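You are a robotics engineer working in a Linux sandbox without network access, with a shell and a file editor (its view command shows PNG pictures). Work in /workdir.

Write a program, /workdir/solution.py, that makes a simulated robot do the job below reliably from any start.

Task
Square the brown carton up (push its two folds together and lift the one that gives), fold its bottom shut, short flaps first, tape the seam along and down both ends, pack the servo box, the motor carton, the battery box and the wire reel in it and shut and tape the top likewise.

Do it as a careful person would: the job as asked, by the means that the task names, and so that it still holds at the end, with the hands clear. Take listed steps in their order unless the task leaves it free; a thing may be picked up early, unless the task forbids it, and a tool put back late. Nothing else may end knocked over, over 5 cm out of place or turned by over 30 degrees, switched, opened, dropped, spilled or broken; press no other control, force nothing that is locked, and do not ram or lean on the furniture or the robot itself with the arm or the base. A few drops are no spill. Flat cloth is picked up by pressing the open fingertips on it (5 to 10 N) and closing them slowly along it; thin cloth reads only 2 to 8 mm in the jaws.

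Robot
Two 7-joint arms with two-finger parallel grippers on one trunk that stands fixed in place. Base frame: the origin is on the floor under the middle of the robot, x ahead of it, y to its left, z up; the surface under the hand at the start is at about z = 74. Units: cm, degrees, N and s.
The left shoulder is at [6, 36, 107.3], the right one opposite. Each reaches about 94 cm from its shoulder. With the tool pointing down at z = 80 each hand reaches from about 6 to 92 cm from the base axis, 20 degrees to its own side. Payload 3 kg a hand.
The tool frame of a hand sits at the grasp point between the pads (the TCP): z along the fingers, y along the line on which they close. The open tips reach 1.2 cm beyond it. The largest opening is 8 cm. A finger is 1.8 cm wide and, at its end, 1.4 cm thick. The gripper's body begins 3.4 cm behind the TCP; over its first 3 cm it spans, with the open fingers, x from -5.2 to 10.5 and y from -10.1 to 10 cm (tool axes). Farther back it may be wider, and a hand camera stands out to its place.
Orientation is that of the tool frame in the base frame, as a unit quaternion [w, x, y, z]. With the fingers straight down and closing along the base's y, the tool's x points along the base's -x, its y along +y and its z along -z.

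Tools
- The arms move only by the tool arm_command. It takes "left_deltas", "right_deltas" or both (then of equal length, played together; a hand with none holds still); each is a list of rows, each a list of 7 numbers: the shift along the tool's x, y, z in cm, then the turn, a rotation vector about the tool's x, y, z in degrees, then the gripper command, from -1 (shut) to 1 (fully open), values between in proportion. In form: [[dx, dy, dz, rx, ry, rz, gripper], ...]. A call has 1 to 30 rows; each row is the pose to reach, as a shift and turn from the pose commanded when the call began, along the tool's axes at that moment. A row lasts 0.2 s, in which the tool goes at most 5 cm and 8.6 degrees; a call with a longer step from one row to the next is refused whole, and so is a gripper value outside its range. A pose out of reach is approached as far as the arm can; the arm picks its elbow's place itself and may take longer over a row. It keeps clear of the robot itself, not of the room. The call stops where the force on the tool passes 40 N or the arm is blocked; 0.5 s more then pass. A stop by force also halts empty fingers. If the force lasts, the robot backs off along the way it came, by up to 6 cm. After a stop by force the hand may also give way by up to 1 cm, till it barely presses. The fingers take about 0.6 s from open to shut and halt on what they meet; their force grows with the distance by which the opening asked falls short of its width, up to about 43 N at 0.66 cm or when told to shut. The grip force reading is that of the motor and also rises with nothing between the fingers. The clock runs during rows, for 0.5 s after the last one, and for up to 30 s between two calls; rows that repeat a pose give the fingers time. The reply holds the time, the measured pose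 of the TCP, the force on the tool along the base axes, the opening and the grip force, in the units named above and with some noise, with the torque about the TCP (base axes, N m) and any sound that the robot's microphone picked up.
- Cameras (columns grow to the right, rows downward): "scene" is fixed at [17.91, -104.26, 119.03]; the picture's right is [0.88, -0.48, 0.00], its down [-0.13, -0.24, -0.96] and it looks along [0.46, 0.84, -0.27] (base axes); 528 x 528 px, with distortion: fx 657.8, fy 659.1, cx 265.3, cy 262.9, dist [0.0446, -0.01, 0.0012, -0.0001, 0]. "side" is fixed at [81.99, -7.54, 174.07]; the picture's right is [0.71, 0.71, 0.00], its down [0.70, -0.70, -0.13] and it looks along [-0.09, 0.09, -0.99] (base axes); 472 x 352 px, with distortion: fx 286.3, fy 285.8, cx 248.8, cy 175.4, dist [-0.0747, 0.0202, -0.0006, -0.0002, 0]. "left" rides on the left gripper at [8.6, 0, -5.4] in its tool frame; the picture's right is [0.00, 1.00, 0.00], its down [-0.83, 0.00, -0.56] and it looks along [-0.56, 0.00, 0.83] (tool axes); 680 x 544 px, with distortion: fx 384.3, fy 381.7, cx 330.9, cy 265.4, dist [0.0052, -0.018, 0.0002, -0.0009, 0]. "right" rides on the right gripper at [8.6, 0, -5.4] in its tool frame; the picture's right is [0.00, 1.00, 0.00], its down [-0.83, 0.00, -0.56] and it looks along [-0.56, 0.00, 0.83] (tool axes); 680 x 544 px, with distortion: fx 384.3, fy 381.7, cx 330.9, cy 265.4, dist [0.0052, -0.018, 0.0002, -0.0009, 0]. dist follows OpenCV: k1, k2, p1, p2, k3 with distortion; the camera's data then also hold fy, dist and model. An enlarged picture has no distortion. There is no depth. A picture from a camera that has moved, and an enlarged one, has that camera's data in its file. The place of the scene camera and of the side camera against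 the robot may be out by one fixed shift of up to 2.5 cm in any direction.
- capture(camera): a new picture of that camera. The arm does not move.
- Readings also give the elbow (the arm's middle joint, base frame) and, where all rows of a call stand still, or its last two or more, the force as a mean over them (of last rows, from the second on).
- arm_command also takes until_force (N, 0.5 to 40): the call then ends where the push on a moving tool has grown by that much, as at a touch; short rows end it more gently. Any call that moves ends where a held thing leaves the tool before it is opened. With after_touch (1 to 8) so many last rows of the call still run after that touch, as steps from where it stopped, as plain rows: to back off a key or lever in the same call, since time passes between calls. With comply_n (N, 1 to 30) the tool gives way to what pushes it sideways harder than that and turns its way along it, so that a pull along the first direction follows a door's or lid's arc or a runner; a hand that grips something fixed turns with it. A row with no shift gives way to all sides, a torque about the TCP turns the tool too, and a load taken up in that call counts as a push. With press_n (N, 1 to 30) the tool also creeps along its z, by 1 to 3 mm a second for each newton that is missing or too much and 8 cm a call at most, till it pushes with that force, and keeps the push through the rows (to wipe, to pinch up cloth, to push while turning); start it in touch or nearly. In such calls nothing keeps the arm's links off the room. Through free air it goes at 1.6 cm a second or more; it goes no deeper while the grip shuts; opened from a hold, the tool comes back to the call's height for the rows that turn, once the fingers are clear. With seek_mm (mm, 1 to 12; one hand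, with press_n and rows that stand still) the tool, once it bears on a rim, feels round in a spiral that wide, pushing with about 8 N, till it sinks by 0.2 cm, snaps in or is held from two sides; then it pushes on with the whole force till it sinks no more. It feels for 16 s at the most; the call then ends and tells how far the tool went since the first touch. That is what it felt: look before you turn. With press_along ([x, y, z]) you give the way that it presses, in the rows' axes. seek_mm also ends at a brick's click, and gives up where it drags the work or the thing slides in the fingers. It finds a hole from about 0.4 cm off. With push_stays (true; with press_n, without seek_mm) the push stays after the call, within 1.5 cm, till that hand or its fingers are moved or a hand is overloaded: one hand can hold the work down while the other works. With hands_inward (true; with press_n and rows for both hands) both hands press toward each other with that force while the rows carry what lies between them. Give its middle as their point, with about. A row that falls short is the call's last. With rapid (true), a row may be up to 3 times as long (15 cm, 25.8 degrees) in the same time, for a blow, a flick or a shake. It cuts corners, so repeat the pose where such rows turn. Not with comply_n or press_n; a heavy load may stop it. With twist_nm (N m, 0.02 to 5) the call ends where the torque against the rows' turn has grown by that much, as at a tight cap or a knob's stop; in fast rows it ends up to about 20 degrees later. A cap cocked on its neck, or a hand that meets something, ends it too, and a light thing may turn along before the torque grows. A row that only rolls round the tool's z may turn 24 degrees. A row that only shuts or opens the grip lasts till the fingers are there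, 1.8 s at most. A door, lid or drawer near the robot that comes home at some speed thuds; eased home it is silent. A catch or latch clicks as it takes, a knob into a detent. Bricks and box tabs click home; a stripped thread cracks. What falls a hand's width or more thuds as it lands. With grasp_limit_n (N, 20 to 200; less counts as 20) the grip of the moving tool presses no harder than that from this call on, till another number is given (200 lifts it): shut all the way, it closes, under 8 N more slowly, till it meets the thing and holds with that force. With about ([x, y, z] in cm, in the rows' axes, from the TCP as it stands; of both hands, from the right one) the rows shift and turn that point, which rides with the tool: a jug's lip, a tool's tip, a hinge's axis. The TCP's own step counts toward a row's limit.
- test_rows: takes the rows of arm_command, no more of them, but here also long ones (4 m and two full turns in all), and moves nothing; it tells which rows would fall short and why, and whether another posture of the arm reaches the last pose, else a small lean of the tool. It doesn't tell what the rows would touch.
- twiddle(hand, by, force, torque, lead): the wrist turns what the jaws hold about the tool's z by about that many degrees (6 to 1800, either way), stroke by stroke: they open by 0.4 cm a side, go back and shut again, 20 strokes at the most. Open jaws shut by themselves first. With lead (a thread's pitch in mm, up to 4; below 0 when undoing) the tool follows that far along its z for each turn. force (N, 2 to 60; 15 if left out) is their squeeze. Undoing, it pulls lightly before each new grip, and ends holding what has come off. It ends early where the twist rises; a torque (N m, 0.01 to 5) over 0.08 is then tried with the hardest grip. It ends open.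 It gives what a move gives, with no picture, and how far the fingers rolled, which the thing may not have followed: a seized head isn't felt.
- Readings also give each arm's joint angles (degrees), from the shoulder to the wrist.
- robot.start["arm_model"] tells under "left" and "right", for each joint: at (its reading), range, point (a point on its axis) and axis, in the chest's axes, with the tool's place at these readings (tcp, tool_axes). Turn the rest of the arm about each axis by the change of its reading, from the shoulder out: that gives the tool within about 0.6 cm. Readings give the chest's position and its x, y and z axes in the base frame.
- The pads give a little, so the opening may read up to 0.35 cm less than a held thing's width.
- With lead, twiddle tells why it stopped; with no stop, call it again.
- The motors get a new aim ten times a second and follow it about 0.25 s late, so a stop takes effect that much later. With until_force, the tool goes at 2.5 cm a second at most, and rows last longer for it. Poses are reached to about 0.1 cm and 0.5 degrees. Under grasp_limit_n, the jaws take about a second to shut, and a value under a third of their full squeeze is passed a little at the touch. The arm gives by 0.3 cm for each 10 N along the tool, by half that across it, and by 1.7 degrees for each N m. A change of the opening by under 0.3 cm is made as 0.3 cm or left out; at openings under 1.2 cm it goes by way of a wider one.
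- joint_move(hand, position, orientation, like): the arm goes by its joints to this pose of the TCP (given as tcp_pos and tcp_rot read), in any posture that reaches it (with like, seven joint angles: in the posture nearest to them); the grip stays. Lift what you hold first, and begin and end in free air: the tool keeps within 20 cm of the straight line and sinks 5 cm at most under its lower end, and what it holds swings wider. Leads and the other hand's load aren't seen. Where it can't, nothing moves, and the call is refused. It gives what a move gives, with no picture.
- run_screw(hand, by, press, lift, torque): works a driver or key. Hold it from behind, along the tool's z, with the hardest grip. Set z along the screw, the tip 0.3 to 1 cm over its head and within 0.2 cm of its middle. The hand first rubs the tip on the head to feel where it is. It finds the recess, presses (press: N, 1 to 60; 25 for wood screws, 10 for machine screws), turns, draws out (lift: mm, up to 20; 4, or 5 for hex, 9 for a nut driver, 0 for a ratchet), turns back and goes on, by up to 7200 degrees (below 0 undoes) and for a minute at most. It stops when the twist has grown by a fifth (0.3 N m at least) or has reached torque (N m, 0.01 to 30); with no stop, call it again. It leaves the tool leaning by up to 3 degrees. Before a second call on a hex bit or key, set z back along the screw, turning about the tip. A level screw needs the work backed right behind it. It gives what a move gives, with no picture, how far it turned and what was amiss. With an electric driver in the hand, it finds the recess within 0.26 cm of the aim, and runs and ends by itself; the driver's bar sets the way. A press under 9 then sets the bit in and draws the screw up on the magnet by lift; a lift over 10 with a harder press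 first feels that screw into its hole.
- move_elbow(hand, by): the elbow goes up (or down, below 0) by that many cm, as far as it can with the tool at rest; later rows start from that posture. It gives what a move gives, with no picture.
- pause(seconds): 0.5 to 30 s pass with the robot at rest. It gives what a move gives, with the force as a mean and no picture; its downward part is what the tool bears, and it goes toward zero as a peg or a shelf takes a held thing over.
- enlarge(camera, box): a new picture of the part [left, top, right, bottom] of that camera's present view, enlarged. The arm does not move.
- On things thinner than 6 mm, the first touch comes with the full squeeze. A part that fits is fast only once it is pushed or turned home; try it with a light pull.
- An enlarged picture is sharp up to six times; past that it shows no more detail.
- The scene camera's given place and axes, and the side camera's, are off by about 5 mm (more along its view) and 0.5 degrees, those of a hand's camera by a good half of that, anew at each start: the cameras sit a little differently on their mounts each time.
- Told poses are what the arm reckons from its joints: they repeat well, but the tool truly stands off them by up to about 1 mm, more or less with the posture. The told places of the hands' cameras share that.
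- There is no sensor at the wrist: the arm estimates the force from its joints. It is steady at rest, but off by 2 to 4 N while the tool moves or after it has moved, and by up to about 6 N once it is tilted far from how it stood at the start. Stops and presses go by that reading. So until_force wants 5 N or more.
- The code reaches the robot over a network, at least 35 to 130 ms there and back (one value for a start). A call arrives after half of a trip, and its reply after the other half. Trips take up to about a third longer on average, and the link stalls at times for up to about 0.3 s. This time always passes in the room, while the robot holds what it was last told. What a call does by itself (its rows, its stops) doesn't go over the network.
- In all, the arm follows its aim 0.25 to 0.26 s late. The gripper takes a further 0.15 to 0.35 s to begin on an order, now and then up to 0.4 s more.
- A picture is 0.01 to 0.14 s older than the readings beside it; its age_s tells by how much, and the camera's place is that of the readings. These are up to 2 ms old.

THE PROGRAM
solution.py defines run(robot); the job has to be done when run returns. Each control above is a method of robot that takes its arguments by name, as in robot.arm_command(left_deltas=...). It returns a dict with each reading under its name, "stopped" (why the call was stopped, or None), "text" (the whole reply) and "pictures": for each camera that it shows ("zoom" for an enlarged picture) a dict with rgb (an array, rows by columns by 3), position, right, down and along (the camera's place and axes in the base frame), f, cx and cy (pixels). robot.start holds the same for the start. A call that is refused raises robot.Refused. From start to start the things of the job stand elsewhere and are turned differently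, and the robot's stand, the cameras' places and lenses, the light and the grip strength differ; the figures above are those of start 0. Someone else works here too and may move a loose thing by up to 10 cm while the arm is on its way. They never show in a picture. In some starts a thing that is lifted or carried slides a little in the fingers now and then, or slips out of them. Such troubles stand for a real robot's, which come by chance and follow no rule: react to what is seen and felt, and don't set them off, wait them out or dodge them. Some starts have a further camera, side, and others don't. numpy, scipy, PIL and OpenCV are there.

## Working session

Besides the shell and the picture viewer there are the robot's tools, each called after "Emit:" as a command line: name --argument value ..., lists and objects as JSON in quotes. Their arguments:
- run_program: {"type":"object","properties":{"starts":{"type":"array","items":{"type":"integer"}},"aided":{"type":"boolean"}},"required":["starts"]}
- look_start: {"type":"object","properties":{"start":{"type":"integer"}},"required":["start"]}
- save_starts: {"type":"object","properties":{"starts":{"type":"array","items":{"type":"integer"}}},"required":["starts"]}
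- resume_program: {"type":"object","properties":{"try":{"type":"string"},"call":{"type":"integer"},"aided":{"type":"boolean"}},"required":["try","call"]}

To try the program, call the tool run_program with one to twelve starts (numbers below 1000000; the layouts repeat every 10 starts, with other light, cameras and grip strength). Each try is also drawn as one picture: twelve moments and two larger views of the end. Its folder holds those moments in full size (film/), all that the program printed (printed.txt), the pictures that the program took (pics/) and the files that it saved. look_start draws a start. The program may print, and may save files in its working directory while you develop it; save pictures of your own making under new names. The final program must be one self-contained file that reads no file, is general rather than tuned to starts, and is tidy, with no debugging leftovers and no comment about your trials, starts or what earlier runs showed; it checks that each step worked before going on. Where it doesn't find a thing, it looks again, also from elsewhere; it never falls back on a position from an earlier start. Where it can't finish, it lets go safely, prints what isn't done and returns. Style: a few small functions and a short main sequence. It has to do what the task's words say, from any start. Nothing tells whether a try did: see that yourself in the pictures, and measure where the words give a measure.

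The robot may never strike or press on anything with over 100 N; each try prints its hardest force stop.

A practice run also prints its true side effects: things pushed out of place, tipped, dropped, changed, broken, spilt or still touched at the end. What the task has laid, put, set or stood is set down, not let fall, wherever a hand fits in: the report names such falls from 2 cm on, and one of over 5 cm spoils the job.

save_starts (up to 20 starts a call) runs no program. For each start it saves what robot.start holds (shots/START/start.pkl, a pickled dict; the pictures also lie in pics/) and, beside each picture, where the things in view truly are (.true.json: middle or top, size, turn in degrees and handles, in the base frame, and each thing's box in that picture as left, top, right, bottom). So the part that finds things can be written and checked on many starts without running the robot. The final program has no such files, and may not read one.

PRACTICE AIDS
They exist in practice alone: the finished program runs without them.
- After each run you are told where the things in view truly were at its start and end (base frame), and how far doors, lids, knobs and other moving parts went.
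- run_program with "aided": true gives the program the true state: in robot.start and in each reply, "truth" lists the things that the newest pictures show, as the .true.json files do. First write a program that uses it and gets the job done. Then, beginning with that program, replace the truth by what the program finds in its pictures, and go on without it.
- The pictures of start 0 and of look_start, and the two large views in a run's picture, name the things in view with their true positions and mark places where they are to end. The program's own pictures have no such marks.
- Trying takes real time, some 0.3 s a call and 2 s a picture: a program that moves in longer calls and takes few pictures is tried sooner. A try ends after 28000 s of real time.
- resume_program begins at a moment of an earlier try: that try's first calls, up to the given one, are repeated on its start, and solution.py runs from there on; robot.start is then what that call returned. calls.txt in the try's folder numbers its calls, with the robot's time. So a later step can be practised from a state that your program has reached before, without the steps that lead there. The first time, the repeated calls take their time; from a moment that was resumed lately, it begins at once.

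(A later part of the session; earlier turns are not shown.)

Emit:
run_program --starts '[30,31,32,33]' --aided true

```text
start 30: the program ran to its end; ended at 316 s after 128 calls; force stops 0; side effects: none; picture: runs/042_start30/film.png
truly, at the start (base frame, cm): brown carton middle [75.6, -4.7, 74.2], turned -91.0 degrees; servo box middle [78.6, 14.7, 76.1], turned -175.0 degrees; brown carton inside top [71.1, -4.7, 81.8], turned -91.0 degrees; motor carton middle [69.8, 14.8, 75.9], turned -93.0 degrees; battery box middle [78.4, 25.4, 76.0], turned 176.0 degrees; wire reel middle [69.4, 25.4, 76.0], turned -179.0 degrees; brown carton back bottom flap middle [66.4, -19.6, 75.1], turned to 0.0 degrees (shut 90.0, open 0.0); brown carton right bottom flap middle [66.8, -23.1, 74.4], turned to -0.0 degrees (shut 90.0, open 0.0); brown carton back wall middle [75.3, -19.7, 75.1], turned to 178.0 degrees (shut 90.0, open 0.0); brown carton right wall middle [75.3, -23.2, 74.4], turned to 2.0 degrees (shut 90.0, open 0.0); brown carton front bottom flap middle [66.7, -4.6, 74.2], turned to 0.0 degrees (shut 90.0, open 0.0); brown carton back top flap middle [84.2, -19.9, 75.1], turned to 0.0 degrees (shut 90.0, open 0.0); red tape gun middle [76.7, -40.8, 76.9], turned -14.0 degrees; brown carton left bottom flap middle [67.1, -1.1, 74.8], turned to 0.0 degrees (shut 90.0, open 0.0); brown carton left wall middle [75.6, -1.2, 74.8], turned to 2.0 degrees (shut 90.0, open 0.0); brown carton front top flap middle [84.5, -4.9, 74.2], turned to 0.0 degrees (shut 90.0, open 0.0)
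truly, at the end (base frame, cm): brown carton middle [60.7, -6.2, 74.2], turned -93.0 degrees; servo box middle [78.9, 13.0, 76.1], turned -168.0 degrees; brown carton inside top [56.3, -6.0, 81.8], turned -93.0 degrees; motor carton middle [70.2, 12.1, 75.9], turned -87.0 degrees; battery box middle [77.5, 23.6, 76.0], turned -177.0 degrees; wire reel middle [68.6, 22.5, 76.0], turned -172.0 degrees; brown carton back wall middle [59.9, -21.2, 75.3], turned to 177.2 degrees (shut 90.0, open 0.0); brown carton right wall middle [59.8, -24.7, 74.5], turned to 2.8 degrees (shut 90.0, open 0.0); brown carton back bottom flap middle [51.1, -20.7, 75.3], turned to 0.0 degrees (shut 90.0, open 0.0); brown carton right bottom flap middle [51.3, -24.3, 74.5], turned to -0.2 degrees (shut 90.0, open 0.0); brown carton back top flap middle [68.8, -21.6, 75.3], turned to 0.0 degrees (shut 90.0, open 0.0); brown carton right top flap middle [68.3, -25.1, 74.5], turned to -0.1 degrees (shut 90.0, open 0.0)
truly, parts that move: brown carton back bottom flap turns from 90 (shut) to 0 (open) degrees: 0 at the start, 0 to 0 on the way, 0 at the end; brown carton right bottom flap turns from 90 (shut) to 0 (open) degrees: -0 at the start, -0.2 to -0 on the way, -0.2 at the end; brown carton back wall turns from 90 (shut) to 0 (open) degrees: 178 at the start, 177.2 to 178 on the way, 177.2 at the end; brown carton right wall turns from 90 (shut) to 0 (open) degrees: 2 at the start, 2 to 2.8 on the way, 2.8 at the end; brown carton front bottom flap turns from 90 (shut) to 0 (open) degrees: 0 at the start, 0 to 0.1 on the way, 0 at the end; brown carton back top flap turns from 90 (shut) to 0 (open) degrees: 0 at the start, 0 to 0 on the way, 0 at the end; brown carton left bottom flap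 turns from 90 (shut) to 0 (open) degrees: 0 at the start, 0 to 0 on the way, 0 at the end; brown carton left wall turns from 90 (shut) to 0 (open) degrees: 2 at the start, 2 to 2.8 on the way, 2.8 at the end
Not done: square the carton up; stand it bottom up; fold the short bottom flaps; fold the long bottom flaps; tape the bottom; turn the carton over; spread the long top flaps; pack the servo box; pack the motor carton; pack the battery box; pack the wire reel; fold the short top flaps; fold the long top flaps; tape the top

start 31: the program ran to its end; ended at 635 s after 410 calls; force stops 0; side effects: none; picture: runs/042_start31/film.png
truly, at the start (base frame, cm): brown carton middle [71.0, 4.3, 74.2], turned -91.0 degrees; servo box middle [78.6, 33.8, 76.1], turned -99.0 degrees; brown carton inside top [66.6, 4.3, 81.8], turned -91.0 degrees; motor carton middle [76.3, 25.3, 75.9], turned -17.0 degrees; battery box middle [68.2, 36.3, 76.0], turned -108.0 degrees; wire reel middle [65.9, 27.6, 76.0], turned -103.0 degrees; brown carton back bottom flap middle [61.9, -10.6, 75.1], turned to 0.0 degrees (shut 90.0, open 0.0); brown carton right bottom flap middle [62.2, -14.1, 74.4], turned to -0.0 degrees (shut 90.0, open 0.0); brown carton back wall middle [70.8, -10.7, 75.1], turned to 178.0 degrees (shut 90.0, open 0.0); brown carton right wall middle [70.7, -14.3, 74.4], turned to 2.0 degrees (shut 90.0, open 0.0); spares tray middle [72.2, 30.8, 74.6], turned -103.0 degrees; brown carton front bottom flap middle [62.1, 4.4, 74.2], turned to 0.0 degrees (shut 90.0, open 0.0); brown carton back top flap middle [79.6, -10.9, 75.1], turned to 0.0 degrees (shut 90.0, open 0.0); brown carton right top flap middle [79.2, -14.4, 74.4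], turned to -0.0 degrees (shut 90.0, open 0.0); red tape gun middle [70.7, -36.1, 76.9], turned 4.0 degrees; brown carton left bottom flap middle [62.6, 7.9, 74.8], turned to 0.0 degrees (shut 90.0, open 0.0)
truly, at the end (base frame, cm): brown carton middle [67.6, 0.9, 79.2], turned -20.0 degrees; servo box middle [66.9, -2.8, 76.0], turned -111.0 degrees; brown carton inside top [65.0, -6.3, 74.8], turned -20.0 degrees; motor carton middle [63.9, -9.8, 75.8], turned 69.0 degrees; battery box middle [64.1, -9.5, 78.9], turned 70.0 degrees; wire reel middle [66.5, -2.9, 79.3], turned -116.0 degrees; brown carton back top flap middle [63.7, -10.0, 84.3], turned to 89.9 degrees (shut 90.0, open 0.0); brown carton front top flap middle [66.3, -2.7, 84.3], turned to 90.1 degrees (shut 90.0, open 0.0); brown carton left top flap middle [58.1, -3.7, 83.9], turned to 89.8 degrees (shut 90.0, open 0.0); brown carton right top flap middle [71.9, -9.0, 83.9], turned to 89.8 degrees (shut 90.0, open 0.0); brown carton back wall middle [62.4, -13.6, 79.2], turned to 90.7 degrees (shut 90.0, open 0.0); brown carton left wall middle [54.5, -2.4, 79.2], turned to 89.3 degrees (shut 90.0, open 0.0)
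truly, parts that move: brown carton back bottom flap turns from 90 (shut) to 0 (open) degrees: 0 at the start, -2.3 to 90.3 on the way, 90 at the end; brown carton right bottom flap turns from 90 (shut) to 0 (open) degrees: -0 at the start, -0 to 146.4 on the way, 89.7 at the end; brown carton back wall turns from 90 (shut) to 0 (open) degrees: 178 at the start, 45 to 178 on the way, 90.7 at the end; brown carton right wall turns from 90 (shut) to 0 (open) degrees: 2 at the start, 2 to 135 on the way, 89.3 at the end; brown carton front bottom flap turns from 90 (shut) to 0 (open) degrees: 0 at the start, 0 to 90.3 on the way, 90 at the end; brown carton back top flap turns from 90 (shut) to 0 (open) degrees: 0 at the start, -115 to 90.3 on the way, 89.9 at the end; brown carton right top flap turns from 90 (shut) to 0 (open) degrees: -0 at the start, -0 to 143.7 on the way, 89.8 at the end; brown carton left bottom flap turns from 90 (shut) to 0 (open) degrees: 0 at the start, 0 to 147 on the way, 89.7 at the end
TAPE 4902 10 1 [np.float64(83.12340061988203), np.float64(99.50108862758844)]
pack the servo box: the servo box has been moved
TAPE 4362 10 1 [np.float64(77.36343916756502), np.float64(98.76506366463587)]
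Done: the carton is packed and taped.

start 32: the program ran to its end; ended at 587 s after 346 calls; force stops 2, the hardest at 40 N; side effects: sp gun is still touched; picture: runs/042_start32/film.png
truly, at the start (base frame, cm): brown carton middle [74.2, 1.3, 74.2], turned -103.0 degrees; servo box middle [72.0, 25.1, 76.1], turned 99.0 degrees; brown carton inside top [69.9, 2.3, 81.8], turned -103.0 degrees; motor carton middle [71.5, 33.9, 75.9], turned -179.0 degrees; battery box middle [82.6, 26.0, 76.0], turned 90.0 degrees; wire reel middle [82.1, 35.0, 76.0], turned 95.0 degrees; brown carton back wall middle [70.9, -13.3, 75.1], turned to 178.0 degrees (shut 90.0, open 0.0); brown carton back bottom flap middle [62.2, -11.3, 75.1], turned to 0.0 degrees (shut 90.0, open 0.0); brown carton back top flap middle [79.6, -15.2, 75.1], turned to 0.0 degrees (shut 90.0, open 0.0); red tape gun middle [74.7, -38.0, 76.9], turned 7.0 degrees; brown carton front bottom flap middle [65.6, 3.3, 74.2], turned to 0.0 degrees (shut 90.0, open 0.0); spares tray middle [77.1, 29.9, 74.6], turned 95.0 degrees; brown carton left wall middle [75.0, 4.8, 74.8], turned to 2.0 degrees (shut 90.0, open 0.0); brown carton left bottom flap middle [66.7, 6.7, 74.8], turned to 0.0 degrees (shut 90.0, open 0.0); brown carton front top flap middle [82.9, -0.6, 74.2], turned to 0.0 degrees (shut 90.0, open 0.0); brown carton left top flap middle [83.3, 2.9, 74.8], turned to 0.0 degrees (shut 90.0, open 0.0)
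truly, at the end (base frame, cm): brown carton middle [32.3, -10.9, 15.5], turned 55.0 degrees; servo box middle [72.0, 25.1, 76.1], turned 99.0 degrees; brown carton inside top [28.6, -8.3, 7.9], turned 55.0 degrees; motor carton middle [71.5, 33.9, 75.9], turned -179.0 degrees; battery box middle [82.6, 26.0, 76.0], turned 90.0 degrees; wire reel middle [82.1, 35.0, 76.0], turned 95.0 degrees
truly, parts that move: brown carton back wall turns from 90 (shut) to 0 (open) degrees: 178 at the start, 45 to 178 on the way, 90.7 at the end; brown carton back bottom flap turns from 90 (shut) to 0 (open) degrees: 0 at the start, -2.2 to 90.4 on the way, 90.2 at the end; brown carton back top flap turns from 90 (shut) to 0 (open) degrees: 0 at the start, -0.2 to 1.5 on the way, 1.4 at the end; brown carton front bottom flap turns from 90 (shut) to 0 (open) degrees: 0 at the start, 0 to 90.4 on the way, 90.3 at the end; brown carton left wall turns from 90 (shut) to 0 (open) degrees: 2 at the start, 2 to 135 on the way, 89.3 at the end; brown carton left bottom flap turns from 90 (shut) to 0 (open) degrees: 0 at the start, 0 to 143.1 on the way, 90 at the end; brown carton front top flap turns from 90 (shut) to 0 (open) degrees: 0 at the start, -0.1 to 0.9 on the way, 0.2 at the end; brown carton left top flap turns from 90 (shut) to 0 (open) degrees: 0 at the start, 0 to 0 on the way, 0 at the end
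left hand): the force on the tool passed its limit at 40 N (the readings are from after the stop); the commanded pose is now the measured one
TAPE 5054 9 1 [np.float64(77.48335888870496), np.float64(60.15179309061747)]
tape the bottom: the tape does not hold the flaps
tape the bottom: the roller does not meet the end wall
tape the bottom: a pose is out of reach
tape the bottom: a pose is out of reach
tape the bottom: the carton is not seen lying or standing as it should
Not done: tape the bottom; turn the carton over; spread the long top flaps; pack the servo box; pack the motor carton; pack the battery box; pack the wire reel; fold the short top flaps; fold the long top flaps; tape the top

start 33: the program ran to its end; ended at 707 s after 436 calls; force stops 0; side effects: none; picture: runs/042_start33/film.png
truly, at the start (base frame, cm): brown carton middle [67.0, 2.4, 74.2], turned -81.0 degrees; servo box middle [74.5, 27.1, 76.1], turned -174.0 degrees; brown carton inside top [62.6, 1.7, 81.8], turned -81.0 degrees; motor carton middle [65.7, 27.0, 75.9], turned -92.0 degrees; battery box middle [74.1, 37.8, 76.0], turned 177.0 degrees; wire reel middle [65.1, 37.6, 76.0], turned -178.0 degrees; brown carton back bottom flap middle [60.7, -13.8, 75.1], turned to 0.0 degrees (shut 90.0, open 0.0); brown carton right bottom flap middle [61.6, -17.2, 74.4], turned to -0.0 degrees (shut 90.0, open 0.0); brown carton front bottom flap middle [58.2, 1.0, 74.2], turned to 0.0 degrees (shut 90.0, open 0.0); brown carton left bottom flap middle [58.0, 4.5, 74.8], turned to 0.0 degrees (shut 90.0, open 0.0); brown carton back wall middle [69.4, -12.4, 75.1], turned to 178.0 degrees (shut 90.0, open 0.0); brown carton right wall middle [70.0, -15.9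, 74.4], turned to 2.0 degrees (shut 90.0, open 0.0); brown carton left wall middle [66.4, 5.9, 74.8], turned to 2.0 degrees (shut 90.0, open 0.0); brown carton back top flap middle [78.2, -10.9, 75.1], turned to 0.0 degrees (shut 90.0, open 0.0); spares tray middle [69.9, 32.4, 74.6], turned -178.0 degrees; brown carton right top flap middle [78.4, -14.5, 74.4], turned to -0.0 degrees (shut 90.0, open 0.0)
truly, at the end (base frame, cm): brown carton middle [66.5, 5.8, 86.6], turned 164.0 degrees; servo box middle [74.5, 27.1, 76.1], turned -174.0 degrees; brown carton inside top [64.4, -1.6, 91.1], turned 164.0 degrees; motor carton middle [65.7, 27.0, 75.9], turned -92.0 degrees; battery box middle [74.1, 37.8, 76.0], turned 177.0 degrees; wire reel middle [65.1, 37.6, 76.0], turned -178.0 degrees; brown carton back bottom flap middle [63.3, -5.3, 91.7], turned to 90.0 degrees (shut 90.0, open 0.0); brown carton back wall middle [62.3, -9.0, 86.6], turned to 90.3 degrees (shut 90.0, open 0.0); brown carton front bottom flap middle [65.5, 2.1, 91.7], turned to 90.3 degrees (shut 90.0, open 0.0); brown carton right bottom flap middle [57.3, 0.3, 91.3], turned to 90.0 degrees (shut 90.0, open 0.0); brown carton left bottom flap middle [71.5, -3.6, 91.3], turned to 90.0 degrees (shut 90.0, open 0.0); brown carton right wall middle [53.6, 1.4, 86.6], turned to 89.7 degrees (shut 90.0, open 0.0); brown carton left wall middle [75.2, -4.7, 86.6], turned to 89.7 degrees (shut 90.0, open 0.0); red tape gun middle [73.0, -31.9, 76.9], turned 4.0 degrees; brown carton back top flap middle [62.3, -9.0, 77.8], turned to 1.0 degrees (shut 90.0, open 0.0); spares tray middle [69.9, 32.4, 74.6], turned -178.0 degrees
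truly, parts that move: brown carton back bottom flap turns from 90 (shut) to 0 (open) degrees: 0 at the start, -2.2 to 90.3 on the way, 90 at the end; brown carton right bottom flap turns from 90 (shut) to 0 (open) degrees: -0 at the start, -0 to 151.5 on the way, 90 at the end; brown carton front bottom flap turns from 90 (shut) to 0 (open) degrees: 0 at the start, -0.1 to 90.3 on the way, 90.3 at the end; brown carton left bottom flap turns from 90 (shut) to 0 (open) degrees: 0 at the start, 0 to 145.2 on the way, 90 at the end; brown carton back wall turns from 90 (shut) to 0 (open) degrees: 178 at the start, 45 to 178 on the way, 90.3 at the end; brown carton right wall turns from 90 (shut) to 0 (open) degrees: 2 at the start, 2 to 135 on the way, 89.7 at the end; brown carton left wall turns from 90 (shut) to 0 (open) degrees: 2 at the start, 2 to 135 on the way, 89.7 at the end; brown carton back top flap turns from 90 (shut) to 0 (open) degrees: 0 at the start, 0 to 1.3 on the way, 1 at the end
t64(77.52074128553608)]
tape the bottom: the tape did not run out to both ends
TAPE 4933 9 2 [np.float64(79.41405626567092), np.float64(78.24321610074075)]
tape the bottom: the tape did not run out to both ends
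TAPE 4941 9 2 [np.float64(76.87802352843676), np.float64(77.41097681041379)]
tape the bottom: the tape did not run out to both ends
TAPE 4959 9 2 [np.float64(77.74987872143507), np.float64(78.10550064041595)]
tape the bottom: the tape did not run out to both ends
Not done: tape the bottom; turn the carton over; spread the long top flaps; pack the servo box; pack the motor carton; pack the battery box; pack the wire reel; fold the short top flaps; fold the long top flaps; tape the top
```

```bash
cd /workdir && cut -c1-200 runs/042_start30/detail.txt | head -120
```

```text
  #1 t3 find_thing:364  r[ 72.9 -34.6 114.1] F[-3  0 -1] g8.01
  fit1 gun [ 76.64 -40.54 -13.99] overlap 0.920 (0.1s)
  #3 t5 find_thing:364  r[ 77.9 -36.2 101.1] F[-1 -1  1] g8.01
  fit2 gun [ 76.59 -40.5  -13.86] overlap 0.920 (0.1s)
   ERR tape gun [-0.18  0.26  0.  ] yaw 0.1
  #6 t8 find_thing:364  l[ 74.9  28.6 113.4] F[ 0 -1  0] g8.01
  fit3 blue [78.89 14.94  6.06] overlap 0.707 (0.1s)
  #8 t10 find_thing:364  l[78.6 10.6 90.6] F[ 0 -2  0] g8.01
  fit4 blue [  78.9    14.98 -175.11] overlap 0.855 (0.1s)
   ERR servo box [-0.32 -0.26  0.  ] yaw -0.1
  #11 t13 find_thing:364  l[ 74.9  28.7 113.1] F[ 1 -1  0] g8.01
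  fit5 green [ 70.02  15.27 -93.46] overlap 0.851 (0.1s)
  #13 t16 find_thing:364  l[71.4 10.4 90.2] F[ 0  0 -1] g8.01
  fit6 green [ 70.08  14.97 -93.14] overlap 0.784 (0.1s)
   ERR motor carton [-0.19  0.27  0.  ] yaw -0.1
  #16 t18 find_thing:364  l[ 74.9  28.6 113.2] F[1 0 0] g8.01
  fit7 orange [  78.64   25.68 -189.05] overlap 0.703 (0.1s)
  #18 t20 find_thing:364  l[80.  20.8 90.3] F[0 0 1] g8.01
  fit8 orange [78.66 25.72 -3.98] overlap 0.819 (0.1s)
   ERR battery box [0.24 0.34 0.  ] yaw 0.0
  #21 t23 find_thing:364  l[ 74.9  28.7 113.1] F[ 2 -1  0] g8.01
  fit9 red [  69.63   25.68 -160.56] overlap 0.801 (0.1s)
  #23 t25 find_thing:364  l[71.  20.8 90.3] F[ 0 -1  0] g8.01
  fit10 red [  69.63   25.68 -150.14] overlap 0.928 (0.1s)
   ERR wire reel [-0.34 -0.13  0.  ] yaw 28.9
== bring the carton within reach
  #26 t28 rest:310  l[ 59.8   4.6 121.2] F[ 0  0 -1] g8.01 r[ 59.8 -30.6 121.2] F[3 0 0] g8.01
  #27 t29 rest:312 joint_move l[ 59.8   4.6 121.3] F[-1  0 -1] g8.01
  #28 t31 rest:312 joint_move r[ 59.8 -30.7 121.3] F[ 1 -1  0] g8.01
  fit11 card [ 75.67 -12.17  -1.09   1.24] overlap 0.972 (0.5s)
  #32 t35 bring:435  l[75.   1.8 77.7] F[ 0 -1 -1] g4.0 r[ 74.5 -21.7  78. ] F[ 2 -2 -1] g4.0
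  #33 t42 bring:436  l[60.7  1.  76.2] F[ 2 -1  5] g4.0 r[ 60.8 -22.5  76.5] F[ 5 -1  8] g4.0
  #34 t43 bring:437  l[60.5  1.  87.6] F[ 0 -2 -2] g4.0 r[ 60.5 -22.6  87.9] F[ 0 -1 -1] g4.0
  #35 t46 rest:310  l[ 59.7   4.6 121.3] F[-1 -2 -2] g8.01 r[ 59.8 -30.7 121.3] F[ 1 -2  1] g8.01
  #36 t47 rest:312 joint_move l[ 59.7   4.6 121.3] F[-1 -2 -2] g8.01
  #37 t48 rest:312 joint_move r[ 59.8 -30.7 121.3] F[ 0 -3  1] g8.01
  fit12 card [ 61.64 -12.9    0.22   1.54] overlap 0.970 (0.4s)
== square the carton up
  fit13 card [ 61.63 -12.83   0.2    1.92] overlap 0.971 (0.5s)
  #44 t55 square_up:475  l[61.5  7.6 78.4] F[-1 -2 -1] g4.0 r[ 61.8 -33.4  78.8] F[ 0 -2  1] g4.0
  fit14 card [-0.4  -0.53] overlap 0.958 (0.1s)
  #47 t57 square_up:477  l[61.8  7.6 76.4] F[-6  0 18] g3.94 r[ 61.7 -33.4  75.9] F[ 2 -1  2] g4.0
  #48 t59 square_up:478  l[62.   6.2 76.3] F[-1  5 16] g4.0 r[ 61.7 -31.8  75.9] F[ 2 -4  2] g4.0
  #49 t66 square_up:479  l[61.6 -3.8 86.8] F[-1 -1 -2] g4.0 r[ 61.7 -31.8  89. ] F[ 3 -3 -1] g4.0
  #50 t69 square_up:479  l[61.7 -5.7 88.8] F[-1 -2 -3] g4.0 r[ 61.7 -24.2  90.5] F[ 3 -2  1] g4.0
  #51 t84 square_up:480 pause l[61.6 -5.7 88.8] F[-2 -2 -3] g4.0 r[ 61.7 -24.2  90.6] F[ 3 -2  1] g4.0
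  #52 t90 square_up:482  l[61.6 -0.7 76.9] F[-1 -2 -3] g4.0 r[ 61.7 -27.   89.7] F[ 1 -2  1] g4.0
  #53 t92 square_up:485  l[61.6  1.8 76.9] F[-1 -2 -3] g4.0 r[ 61.7 -29.1  91.2] F[ 2 -2 -1] g4.0
  #54 t94 square_up:486  l[ 61.5   4.8 102.9] F[ 0 -2 -1] g4.0 r[ 61.7 -32.1 105.3] F[ 0  0 -1] g4.0
  #55 t99 rest:310  l[ 59.7   4.6 121.3] F[-2 -1 -1] g8.01 r[ 59.8 -30.6 121.3] F[ 0 -3  0] g8.01
  #56 t100 rest:312 joint_move l[ 59.8   4.6 121.3] F[-1 -1 -1] g8.01
  #57 t101 rest:312 joint_move r[ 59.8 -30.6 121.3] F[ 0 -3  0] g8.01
  fit15 card [ 61.44 -13.08  -0.77   1.75] overlap 0.970 (0.4s)
   MOVED servo box [78.6 14.7 76.1] -> [78.3 12.9 76.1] -171.0 0
   MOVED motor carton [69.8 14.8 75.9] -> [69.6 12.4 75.9] -89.0 0
   MOVED battery box [78.4 25.4 76. ] -> [77.4 23.6 76. ] -180.0 0
   MOVED wire reel [69.4 25.4 76. ] -> [68.5 22.9 76. ] -175.0 0
  #61 t107 square_up:475  l[61.7  7.4 78.4] F[ 0 -1 -2] g4.0 r[ 61.2 -33.7  78.8] F[ 1 -2  0] g4.0
  fit16 card [-0.43 -0.44] overlap 0.961 (0.2s)
  #64 t109 square_up:477  l[61.8  7.3 76.3] F[-6  1 18] g3.93 r[ 61.2 -33.6  75.8] F[1 1 2] g4.0
  #65 t111 square_up:478  l[62.2  6.4 76.3] F[-1 15 16] g4.0 r[ 61.2 -33.1  75.8] F[  0 -24   0] g4.0
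  #66 t118 square_up:479  l[61.5 -4.1 86.8] F[-1 -2 -2] g4.0 r[ 61.2 -32.   88.9] F[ 2 -3  0] g4.0
  #67 t121 square_up:479  l[61.6 -5.9 88.8] F[-2 -1 -3] g4.0 r[ 61.3 -24.4  90.6] F[ 4 -2  1] g4.0
  #68 t137 square_up:480 pause l[61.6 -5.9 88.8] F[-2 -1 -3] g4.0 r[ 61.3 -24.4  90.6] F[ 4 -2  1] g4.0
  #69 t142 square_up:482  l[61.6 -1.  76.9] F[-2 -1 -4] g4.0 r[ 61.2 -27.4  89.7] F[ 4 -2  0] g4.0
  #70 t144 square_up:485  l[61.6  1.5 76.9] F[-2 -1 -3] g4.0 r[ 61.3 -29.3  91.2] F[ 2 -2 -1] g4.0
  #71 t147 square_up:486  l[ 61.6   4.6 102.9] F[ 1  0 -1] g4.0 r[ 61.2 -32.4 105.2] F[-1 -1 -2] g4.0
  #72 t151 rest:310  l[ 59.8   4.6 121.3] F[ 0  0 -2] g8.01 r[ 59.8 -30.7 121.3] F[ 1 -2  0] g8.01
  #73 t152 rest:312 joint_move l[ 59.7   4.6 121.3] F[ 0 -2 -2] g8.01
  #74 t153 rest:312 joint_move r[ 59.8 -30.7 121.3] F[ 0 -2  0] g8.01
  fit17 card [ 61.32 -13.22  -1.48   2.25] overlap 0.970 (0.5s)
  #78 t160 square_up:475  l[61.9  7.2 78.4] F[ 1 -1 -1] g4.0 r[ 60.8 -33.8  78.8] F[ 1 -1  2] g4.0
  fit18 card [-0.19 -0.4 ] overlap 0.960 (0.2s)
  #81 t162 square_up:477  l[62.   7.1 76.3] F[-4  1 17] g3.93 r[ 60.8 -33.8  75.8] F[ 2 -1  1] g4.0
  #82 t164 square_up:478  l[62.3  6.3 76.3] F[-2 17 17] g3.98 r[ 60.8 -33.2  75.8] F[  0 -23   1] g4.0
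  #83 t170 square_up:479  l[61.6 -4.2 86.8] F[ 0 -1 -2] g4.0 r[ 60.8 -32.1  89. ] F[ 2 -3  0] g4.0
  #84 t173 square_up:479  l[61.5 -6.1 88.8] F[-1 -2 -4] g4.0 r[ 61.1 -24.6  90.6] F[ 2 -2 -1] g4.0
  #85 t189 square_up:480 pause l[61.5 -6.  88.8] F[-2 -2 -4] g4.0 r[ 61.1 -24.6  90.6] F[ 2 -2 -1] g4.0
  #86 t195 square_up:482  l[61.6 -1.1 76.9] F[-1 -1 -4] g4.0 r[ 60.9 -27.5  89.7] F[ 1 -2 -1] g4.0
  #87 t196 square_up:485  l[61.7  1.4 76.9] F[-1 -1 -3] g4.0 r[ 60.9 -29.5  91.3] F[ 2  0 -1] g4.0
  #88 t199 square_up:486  l[ 61.7   4.5 103. ] F[ 0 -2  0] g4.0 r[ 60.9 -32.4 105.2] F[ 0 -2  0] g4.0
  #89 t203 rest:310  l[ 59.8   4.5 121.3] F[ 0 -1 -2] g8.01 r[ 59.8 -30.6 121.3] F[ 1 -1 -2] g8.01
  #90 t204 rest:312 joint_move l[ 59.8   4.5 121.3] F[ 0 -1 -1] g8.01
  #91 t205 rest:312 joint_move r[ 59.8 -30.6 121.3] F[ 1 -1 -2] g8.01
  fit19 card [ 61.12 -13.37  -2.05   2.53] overlap 0.970 (0.6s)
  #95 t212 square_up:475  l[61.9  7.1 78.3] F[ 0 -1 -2] g4.0 r[ 60.4 -33.9  78.7] F[ 2 -2 -2] g4.0
  fit20 card [-0.5  -0.42] overlap 0.959 (0.2s)
  #98 t214 square_up:477  l[62.1  7.  76.3] F[-4 -1 16] g3.96 r[ 60.4 -33.9  75.8] F[ 3 -2  2] g4.0
  #99 t216 square_up:478  l[62.3  6.2 76.3] F[-2 17 16] g3.98 r[ 60.4 -33.4  75.8] F[ -1 -24   0] g3.98
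  #100 t223 square_up:479  l[61.4 -4.4 86.8] F[-1  0 -4] g4.0 r[ 60.5 -32.2  88.9] F[ 2 -2  0] g4.0
  #101 t226 square_up:479  l[61.3 -6.2 88.8] F[-1 -2 -3] g4.0 r[ 60.7 -24.7  90.6] F[ 2 -2  1] g4.0
  #102 t241 square_up:480 pause l[61.4 -6.2 88.8] F[ 0 -2 -4] g4.0 r[ 60.7 -24.7  90.6] F[ 2 -2  1] g4.0
  #103 t247 square_up:482  l[61.6 -1.2 76.9] F[-2 -1 -3] g4.0 r[ 60.6 -27.6  89.7] F[ 2 -2 -1] g4.0
  #104 t249 square_up:485  l[61.6  1.2 76.9] F[-1 -1 -4] g4.0 r[ 60.6 -29.6  91.2] F[ 0 -1  0] g4.0
  #105 t252 square_up:486  l[ 61.6   4.3 102.9] F[ 0 -2  0] g4.0 r[ 60.6 -32.6 105.2] F[ 0 -2  0] g4.0
  #106 t256 rest:310  l[ 59.8   4.6 121.3] F[ 0  0 -1] g8.01 r[ 59.8 -30.6 121.3] F[ 2 -2  1] g8.01
  #107 t257 rest:312 joint_move l[ 59.8   4.6 121.2] F[ 0 -1 -1] g8.01
  #108 t258 rest:312 joint_move r[ 59.8 -30.7 121.3] F[ 2 -1  1] g8.01
  fit21 card [ 60.79 -13.68  -2.73   2.18] overlap 0.971 (0.4s)
  #112 t265 square_up:475  l[61.8  6.7 78.4] F[ 0 -1 -1] g4.0 r[ 59.8 -34.2  78.8] F[ 1 -1  0] g4.0
  fit22 card [-0.42 -0.33] overlap 0.963 (0.1s)
  #115 t267 square_up:477  l[61.8  6.6 76.3] F[-6 -1 17] g3.93 r[ 59.8 -34.2  75.8] F[-1  0  3] g4.0
  #116 t268 square_up:478  l[62.2  5.8 76.3] F[-2 15 16] g4.0 r[ 59.9 -33.6  75.9] F[ -1 -20   0] g4.0
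  #117 t275 square_up:479  l[61.3 -4.7 86.8] F[-2  0 -4] g4.0 r[ 59.9 -32.6  89. ] F[ 3 -2  1] g4.0
  #118 t279 square_up:479  l[61.1 -6.6 88.8] F[-2 -1 -4] g4.0 r[ 60.2 -25.   90.6] F[ 2 -3 -1] g4.0
  #119 t294 square_up:480 pause l[61.1 -6.6 88.8] F[-2 -2 -4] g4.0 r[ 60.2 -25.   90.6] F[ 2 -3 -1] g4.0
  #120 t300 square_up:482  l[61.4 -1.6 77. ] F[-1 -2 -3] g4.0 r[ 60.1 -28.   89.8] F[ 3 -1 -2] g4.0
  #121 t302 square_up:485  l[61.4  0.9 76.9] F[-2 -1 -4] g4.0 r[ 60.  -29.9  91.2] F[ 2 -1  0] g4.0
  #122 t304 square_up:486  l[ 61.5   3.9 102.8] F[-1 -1 -1] g4.0 r[ 60.  -33.  105.2] F[ 1 -1  0] g4.0
  #123 t305 withdraw:765  l[ 61.5   4.  102.9] F[-1 -1 -1] g6.0
  #124 t307 withdraw:766  l[ 61.5   3.9 110. ] F[ 0  0 -2] g6.0
  #125 t311 withdraw:768 joint_move l[ 56.  30. 116.] F[-1 -1 -1] g6.0
  #126 t312 withdraw:765  r[ 60.  -33.  105.2] F[ 1 -1 -1] g6.0
  #127 t313 withdraw:766  r[ 60.  -33.  110.1] F[ 0 -1  1] g6.0
  #128 t316 withdraw:768 joint_move r[ 56.  -30.  116.1] F[ 0 -1  0] g6.0
Not done: square the carton up; stand it bottom up; fold the short bottom flaps; fold the long bottom flaps; tape the bottom; turn the carton over; spread the long top flaps; pack the servo box; pack 
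```

View /workdir/runs/042_start30/film.png

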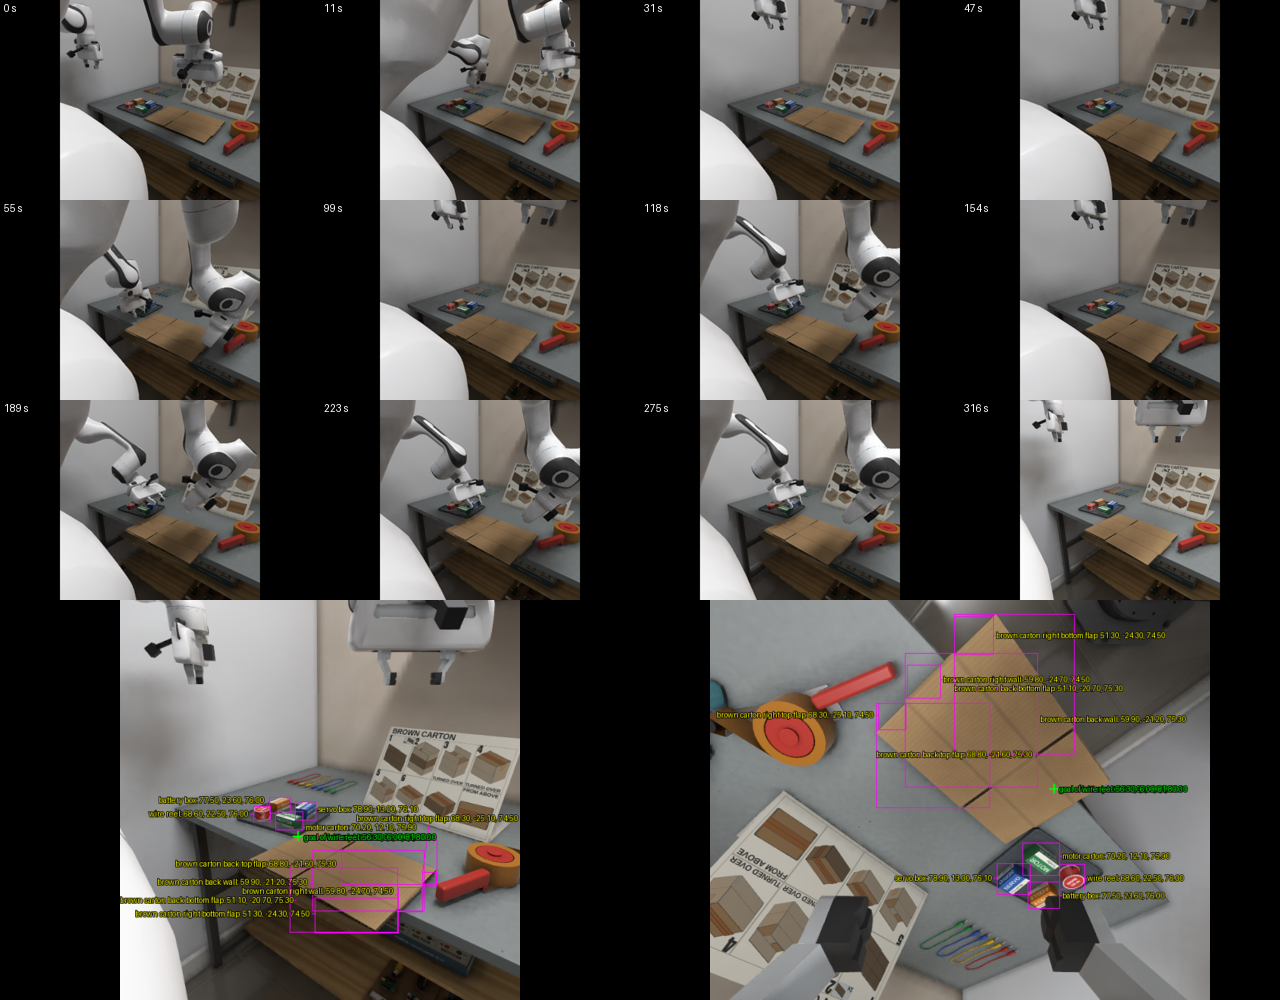

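```bash
cd /workdir && grep -v "find_thing\|rest:" runs/042_start32/detail.txt | cut -c1-220 | sed -n 14,150p
```

```text
  fit10 red [  82.16   34.66 -161.82] overlap 0.891 (0.1s)
   ERR wire reel [0.05 0.34 0.  ] yaw -76.8
== bring the carton within reach
  fit11 card [ 72.46  -6.18 -13.86   2.05] overlap 0.965 (0.5s)
  #32 t36 bring:435  l[74.8  7.7 77.8] F[ 2 -2 -2] g4.01 r[ 69.2 -15.1  78. ] F[ 0  0 -2] g4.01
  #33 t42 bring:436  l[60.8  8.  76.2] F[6 0 8] g3.98 r[ 60.7 -15.5  76.4] F[3 0 7] g4.01
  #34 t44 bring:437  l[60.5  8.  87.7] F[1 0 0] g4.01 r[ 60.6 -15.5  88. ] F[ 1  0 -3] g4.01
  fit12 card [61.65 -5.73  0.16  2.52] overlap 0.973 (0.5s)
== square the carton up
  fit13 card [61.62 -5.73  0.05  2.58] overlap 0.973 (0.5s)
  #44 t57 square_up:475  l[61.7 14.6 78.4] F[ 1 -1  1] g4.01 r[ 61.6 -26.3  78.8] F[0 0 0] g4.01
  fit14 card [0.3  0.21] overlap 0.977 (0.2s)
  #47 t58 square_up:477  l[61.6 14.7 75.5] F[-1 -1  3] g3.96 r[ 61.6 -26.3  75.8] F[0 0 0] g4.01
  #48 t60 square_up:478  l[61.7 14.3 75.5] F[ 2 -1 -1] g4.01 r[ 61.6 -25.8  75.8] F[ 0  0 -1] g4.01 stopped=stopped in row 3 (left hand): the force on the tool passed its limit at 40 N (the readings are from after the st
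square the carton up: stopped in row 3 (left hand): the force on the tool passed its limit at 40 N (the readings are from after the stop); the commanded pose is now the measured one
  #49 t61 withdraw:765  l[61.7 14.3 75.5] F[ 2 -1 -1] g6.0
  #50 t65 withdraw:766  l[ 61.6  14.8 109.9] F[ 1 -1 -1] g6.0
  #51 t70 withdraw:768 joint_move l[ 56.  30. 116.] F[ 2 -2 -1] g6.0
  #52 t71 withdraw:765  r[ 61.6 -25.8  75.8] F[ 0  1 -1] g6.0
  #53 t75 withdraw:766  r[ 61.6 -26.6 110. ] F[-1  0 -1] g6.0
  #54 t79 withdraw:768 joint_move r[ 56. -30. 116.] F[ 0  1 -1] g6.0
  fit15 card [61.61 -5.82  0.09  2.5 ] overlap 0.974 (0.4s)
  #61 t90 square_up:475  l[61.6 14.6 78.5] F[0 0 0] g4.01 r[ 61.6 -26.3  78.8] F[0 0 0] g4.01
  fit16 card [0.33 0.34] overlap 0.978 (0.2s)
  #64 t92 square_up:477  l[61.6 14.6 75.5] F[ 0 -1  0] g3.98 r[ 61.6 -26.3  75.8] F[-1 -1  0] g4.01 stopped=stopped in row 3 (left hand): the force on the tool passed its limit at 40 N (the readings are from after the st
square the carton up: stopped in row 3 (left hand): the force on the tool passed its limit at 40 N (the readings are from after the stop); the commanded pose is now the measured one
  #65 t93 withdraw:765  l[61.6 14.6 75.5] F[ 0 -1  0] g6.0
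  #66 t98 withdraw:766  l[ 61.6  15.  110. ] F[ 1 -1 -2] g6.0
  #67 t102 withdraw:768 joint_move l[ 56.  30. 116.] F[ 2 -2 -1] g6.0
  #68 t103 withdraw:765  r[ 61.6 -26.3  75.8] F[ 0 -1 -1] g6.0
  #69 t107 withdraw:766  r[ 61.7 -27.  110. ] F[ 0  1 -1] g6.0
  #70 t111 withdraw:768 joint_move r[ 56. -30. 116.] F[ 0  1 -2] g6.0
  fit17 card [61.57 -5.79  0.22  2.23] overlap 0.973 (0.4s)
  #77 t124 square_up:475  l[61.5 14.7 78.5] F[1 0 1] g3.98 r[ 61.6 -26.3  78.9] F[0 1 1] g4.01
  fit18 card [0.48 0.29] overlap 0.978 (0.2s)
  #80 t126 square_up:477  l[61.5 14.7 75.5] F[0 0 1] g3.98 r[ 61.7 -26.3  75.8] F[ 0  2 -1] g4.01
  #81 t127 square_up:478  l[61.6 13.6 75.5] F[ 1 16  2] g4.01 r[ 61.8 -25.5  75.8] F[  0 -15  -2] g4.01
  #82 t134 square_up:479  l[61.5  3.2 86.8] F[-1  4 -1] g3.98 r[ 61.6 -24.7  88.9] F[0 0 0] g4.01
  #83 t137 square_up:479  l[61.6  1.5 88.8] F[-1  4 -3] g4.01 r[ 61.6 -17.2  90.5] F[-1 -2  0] g4.01
  #84 t153 square_up:480 pause l[61.6  1.5 88.8] F[-1  4 -3] g4.01 r[ 61.6 -17.2  90.5] F[-1 -2 -1] g4.01
  #85 t159 square_up:482  l[61.6  6.8 76.9] F[-1  9  1] g4.01 r[ 61.8 -20.3  90.4] F[-3 -3 16] g4.03
  #86 t160 square_up:485  l[61.6  8.8 76.9] F[0 2 2] g3.98 r[ 61.6 -22.   91.2] F[ 0  0 -1] g4.01
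  #87 t163 square_up:486  l[ 61.5  11.9 102.9] F[ 2 -2 -1] g3.98 r[ 61.6 -25.1 105.2] F[ 0  1 -1] g4.01
  fit19 card [61.53 -7.41 -0.36 79.14] overlap 0.967 (0.6s)
== stand it bottom up
  fit20 card [61.49 -7.4  -0.46 79.13] overlap 0.967 (0.3s)
  #97 t173 stand_up:498  l[ 56.   30.1 114. ] F[ 0 -2  0] g7.99
  #98 t177 stand_up:499 joint_move r[ 44.   -8.6 104.2] F[ 1 -2  2] g7.99
  #99 t179 stand_up:500  r[45.1 -8.7 89.2] F[ 1 -2  2] g4.01
  #100 t180 stand_up:501  r[51.  -8.7 89.3] F[ 0 -3  2] g4.01
  #101 t181 stand_up:502  r[51.1 -8.7 89.3] F[ 0 -3  2] g0.34
  #102 t188 stand_up:505  r[ 69.7 -11.6  98.9] F[ 0  1 -3] g0.31
  #103 t192 stand_up:505  r[ 60.6 -12.6  99. ] F[ 0  1 -2] g0.34
  #104 t194 stand_up:508  r[ 60.7 -12.6  97.3] F[ 0  1 -1] g0.34 stopped=stopped in row 1 (right hand): the force on the tool changed by as much as was asked; the commanded pose now lies on the row's line, as far along a
  #105 t195 stand_up:509  r[ 60.7 -12.6  97.2] F[ 0  1 -2] g4.03
  #106 t196 stand_up:510  r[ 60.6 -12.6 106.3] F[ 0  0 -1] g4.03
  fit21 card [64.18 -5.98 71.27 81.41 -0.92  0.1  -1.91] overlap 0.965 (0.9s)
   ERR standing [-0.18  0.07  0.  ] yaw 1.2 true corner 82.8
== fold the short bottom flaps
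  fit22 card [64.19 -6.   71.14 81.3  -1.11  0.09 -1.94] overlap 0.965 (0.6s)
   ERR standing [-0.2   0.05  0.  ] yaw 1.0 true corner 82.8
  #116 t207 fold_shorts:539  l[49.8 -1.1 96.8] F[1 0 0] g1.97 r[ 78.6 -10.9  96.8] F[0 0 0] g1.99
  #117 t211 fold_shorts:540  l[51.9 -1.8 88.8] F[ 4 -1  3] g7.99 r[ 76.5 -10.2  88.6] F[-3  2  2] g7.99
  #118 t217 fold_shorts:541 pause l[51.8 -1.8 88.8] F[ 4 -1  3] g7.99 r[ 76.5 -10.2  88.6] F[-3  2  2] g7.99
  #119 t220 fold_shorts:542  l[ 52.   -1.9 103.2] F[ 1  0 -1] g7.99 r[ 76.3 -10.2 103.2] F[ 0  1 -1] g7.97
  fit23 card [64.43 -6.04 71.22 89.77 83.56  0.63 -0.76] overlap 0.968 (0.7s)
   ERR standing [-0.18  0.07  0.  ] yaw 0.8 true corner 90.2
== fold the long bottom flaps
  fit24 card [64.44 -6.03 71.3  89.66 83.58  0.72 -0.94] overlap 0.968 (0.9s)
   ERR standing [-0.16  0.07  0.  ] yaw 0.9 true corner 90.2
  #129 t230 fold_longs:565  l[67.8  3.8 97.6] F[ 1 -1  0] g4.99 r[ 61.  -15.9  97.5] F[0 1 0] g4.97
  #130 t234 fold_longs:567  l[65.6 -3.  93.4] F[0 3 9] g5.02 r[63.5 -9.1 93.3] F[ 0 -1  8] g4.97
  #131 t242 fold_longs:568 pause l[65.6 -3.  93.4] F[1 3 9] g5.02 r[63.5 -9.1 93.3] F[ 0 -1  8] g4.97
  #132 t245 fold_longs:569  l[ 69.2   8.  106. ] F[ 0  1 -1] g4.99 r[ 59.6 -20.1 106. ] F[ 1  1 -1] g4.97
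  fit25 card [ 64.34  -6.31  71.58  87.92 102.5   52.17  50.1 ] overlap 0.966 (0.7s)
   ERR standing [-0.22 -0.01  0.  ] yaw 0.3 true corner 89.9
== tape the bottom
  fit26 card [ 64.3   -6.3   71.8   88.14 103.46  51.77  49.99] overlap 0.966 (0.8s)
   ERR standing [-0.22  0.03  0.  ] yaw 0.6 true corner 89.9
  fit27 gun [ 74.29 -38.15   6.35] overlap 0.943 (0.1s)
  fit28 gun [ 74.38 -38.11   6.45] overlap 0.953 (0.2s)
   ERR tape gun [-0.33 -0.07  0.  ] yaw -0.6
  #147 t260 take_gun:665  r[ 71.  -40.4  84. ] F[-1 -1 -1] g5.98
  fit29 gun [0.16 0.26] overlap 0.926 (0.1s)
  #149 t263 take_gun:667  r[ 71.  -40.4  76.9] F[0 0 0] g5.98
  #150 t265 take_gun:668  r[ 71.  -40.4  76.9] F[0 0 0] g2.21
  fit30 gun [-0.99  0.3   0.6 ] overlap 0.937 (0.1s)
   HELD red tape gun true [-3.93  1.67  0.03] seen [-4.59  1.85  0.34] guess [-3.6   1.85 -0.  ] tilt 0
  #153 t268 tape:680  r[ 68.9 -40.4  90.9] F[ 0  0 -5] g2.21
  #154 t274 tape:682  r[ 85.4 -13.3 111.8] F[ 0 -1 -3] g2.18
  fit31 gun [-1.02  0.47  1.09] overlap 0.968 (0.1s)
   MOVED red tape gun [ 74.7 -38.3  76.9] -> [ 86.4 -13.5 107.6] 160.0 90
   HELD red tape gun true [-3.98  1.7   0.09] seen [-4.62  1.85  0.54] guess [-3.6   1.85 -0.  ] tilt 90
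  #157 t277 lay_tape:644  l[59.9 -4.9 99.3] F[ 0  0 -1] g7.99
  #158 t279 lay_tape:645  l[60.  -4.9 93.4] F[ 2  2 10] g5.88
  #159 t281 lay_tape:646  r[ 87.2 -13.8 102.7] F[ 0  0 -2] g2.18
  #160 t282 feel_wall:625  r[ 86.5 -13.6 102.6] F[ 0  0 -2] g2.18
  #161 t283 feel_wall:625  r[ 86.2 -13.5 102.6] F[ 0  0 -2] g2.18
  #162 t284 feel_wall:625  r[ 85.9 -13.4 102.6] F[ 1 -1 -2] g2.18
  #163 t285 feel_wall:625  r[ 85.6 -13.3 102.6] F[ 1 -1 -2] g2.18
  #164 t285 feel_wall:625  r[ 85.4 -13.2 102.6] F[ 3 -2 -2] g2.21
  #165 t286 feel_wall:625  r[ 85.2 -13.2 102.7] F[ 5 -2 -1] g2.21 heard=rip
  #166 t292 lay_tape:648  r[ 80.1 -11.6 108.5] F[ 4 -2  8] g2.18 heard=rip, rip
  #167 t296 lay_tape:649  l[66.1 -1.  95.4] F[ 0  0 -1] g6.0
  #168 t298 lay_tape:650  l[66.1 -1.  93.4] F[-2  0 12] g6.0
  #169 t304 lay_tape:651  r[ 53.8  -2.9 110.4] F[ 0  0 -3] g2.21 heard=rip, rip, rip, rip
  #170 t309 lay_tape:652  r[ 37.3   2.5 101.5] F[ 0  0 -2] g2.18
  #171 t310 feel_wall:625  r[ 37.8   2.4 101.4] F[ 1  1 -2] g2.18
  #172 t311 feel_wall:625  r[ 38.    2.3 101.5] F[ 1  1 -3] g2.18
  #173 t312 feel_wall:625  r[ 38.3   2.2 101.5] F[ 1  1 -2] g2.18
  #174 t312 feel_wall:625  r[ 38.6   2.2 101.4] F[ 0  1 -2] g2.18
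  #175 t313 feel_wall:625  r[ 38.8   2.2 101.5] F[-3  2 -2] g2.18 heard=rip
  #176 t314 feel_wall:625  r[ 38.9   2.1 101.5] F[-5  3 -1] g2.21
  #177 t316 lay_tape:654  r[39.   2.1 98.9] F[-4  2  0] g2.21 heard=rip
  #178 t320 lay_tape:655  r[ 44.5   0.2 103.7] F[-1 -1 -2] g2.23 heard=snap
  #179 t321 lay_tape:656  r[ 40.5   1.5 103.5] F[ 0 -1 -2] g2.23
  #180 t324 lay_tape:657  l[ 70.6  12.7 103.4] F[-2  0 -1] g6.0
  #181 t325 lay_tape:658  r[ 47.6  -0.8 109.9] F[-2  0 -2] g2.18
  fit32 gun [-0.98  0.33 -1.25] overlap 0.923 (0.1s)
   MOVED red tape gun [ 86.4 -13.5 107.6] -> [ 50.2  -1.8 106.5] -21.0 89
   HELD red tape gun true [-3.99  1.73 -0.12] seen [-4.58  1.85  0.25] guess [-3.6   1.85 -0.  ] tilt 89
  #184 t332 tape:689  r[ 68.  -39.8  94.5] F[ 0  2 -4] g2.18
  #185 t334 tape:689  r[ 71.  -40.4  79.9] F[-1  1 -5] g2.21
  #186 t336 tape:690  r[ 71.  -40.4  76.9] F[1 1 0] g2.21
  #187 t338 tape:691  r[ 71.  -40.4  76.9] F[ 0  0 -2] g6.0
  #188 t340 tape:692  r[ 70.9 -40.3  91.9] F[-1 -1 -2] g6.0
  fit33 card [ 64.29  -6.22  71.8   88.61 104.13  77.48  60.15] overlap 0.962 (0.8s)
   ERR standing [-0.24  0.04  0.  ] yaw 0.1 true corner 89.4
TAPE 5054 9 1 [np.float64(77.48335888870496), np.float64(60.15179309061747)]
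tape the bottom: the tape does not hold the flaps
  #195 t350 withdraw:765  l[ 59.8  11.6 121.2] F[ 0 -1  0] g7.99
  #196 t351 withdraw:766  l[ 59.7  12.  123.1] F[0 0 0] g7.99
  #197 t353 withdraw:768 joint_move l[ 56.  30. 116.] F[ 1 -2 -2] g7.99
  #198 t354 withdraw:765  r[ 59.8 -23.6 121.3] F[ 0  1 -2] g7.99
  #199 t355 withdraw:766  r[ 59.6 -24.  123.2] F[ 0  1 -1] g7.99
  #200 t356 withdraw:768 joint_move r[ 56.  -30.  116.1] F[0 1 0] g7.99
  fit34 card [ 64.26  -6.18  71.81  88.43 116.22  76.74  74.18] overlap 0.962 (0.7s)
```

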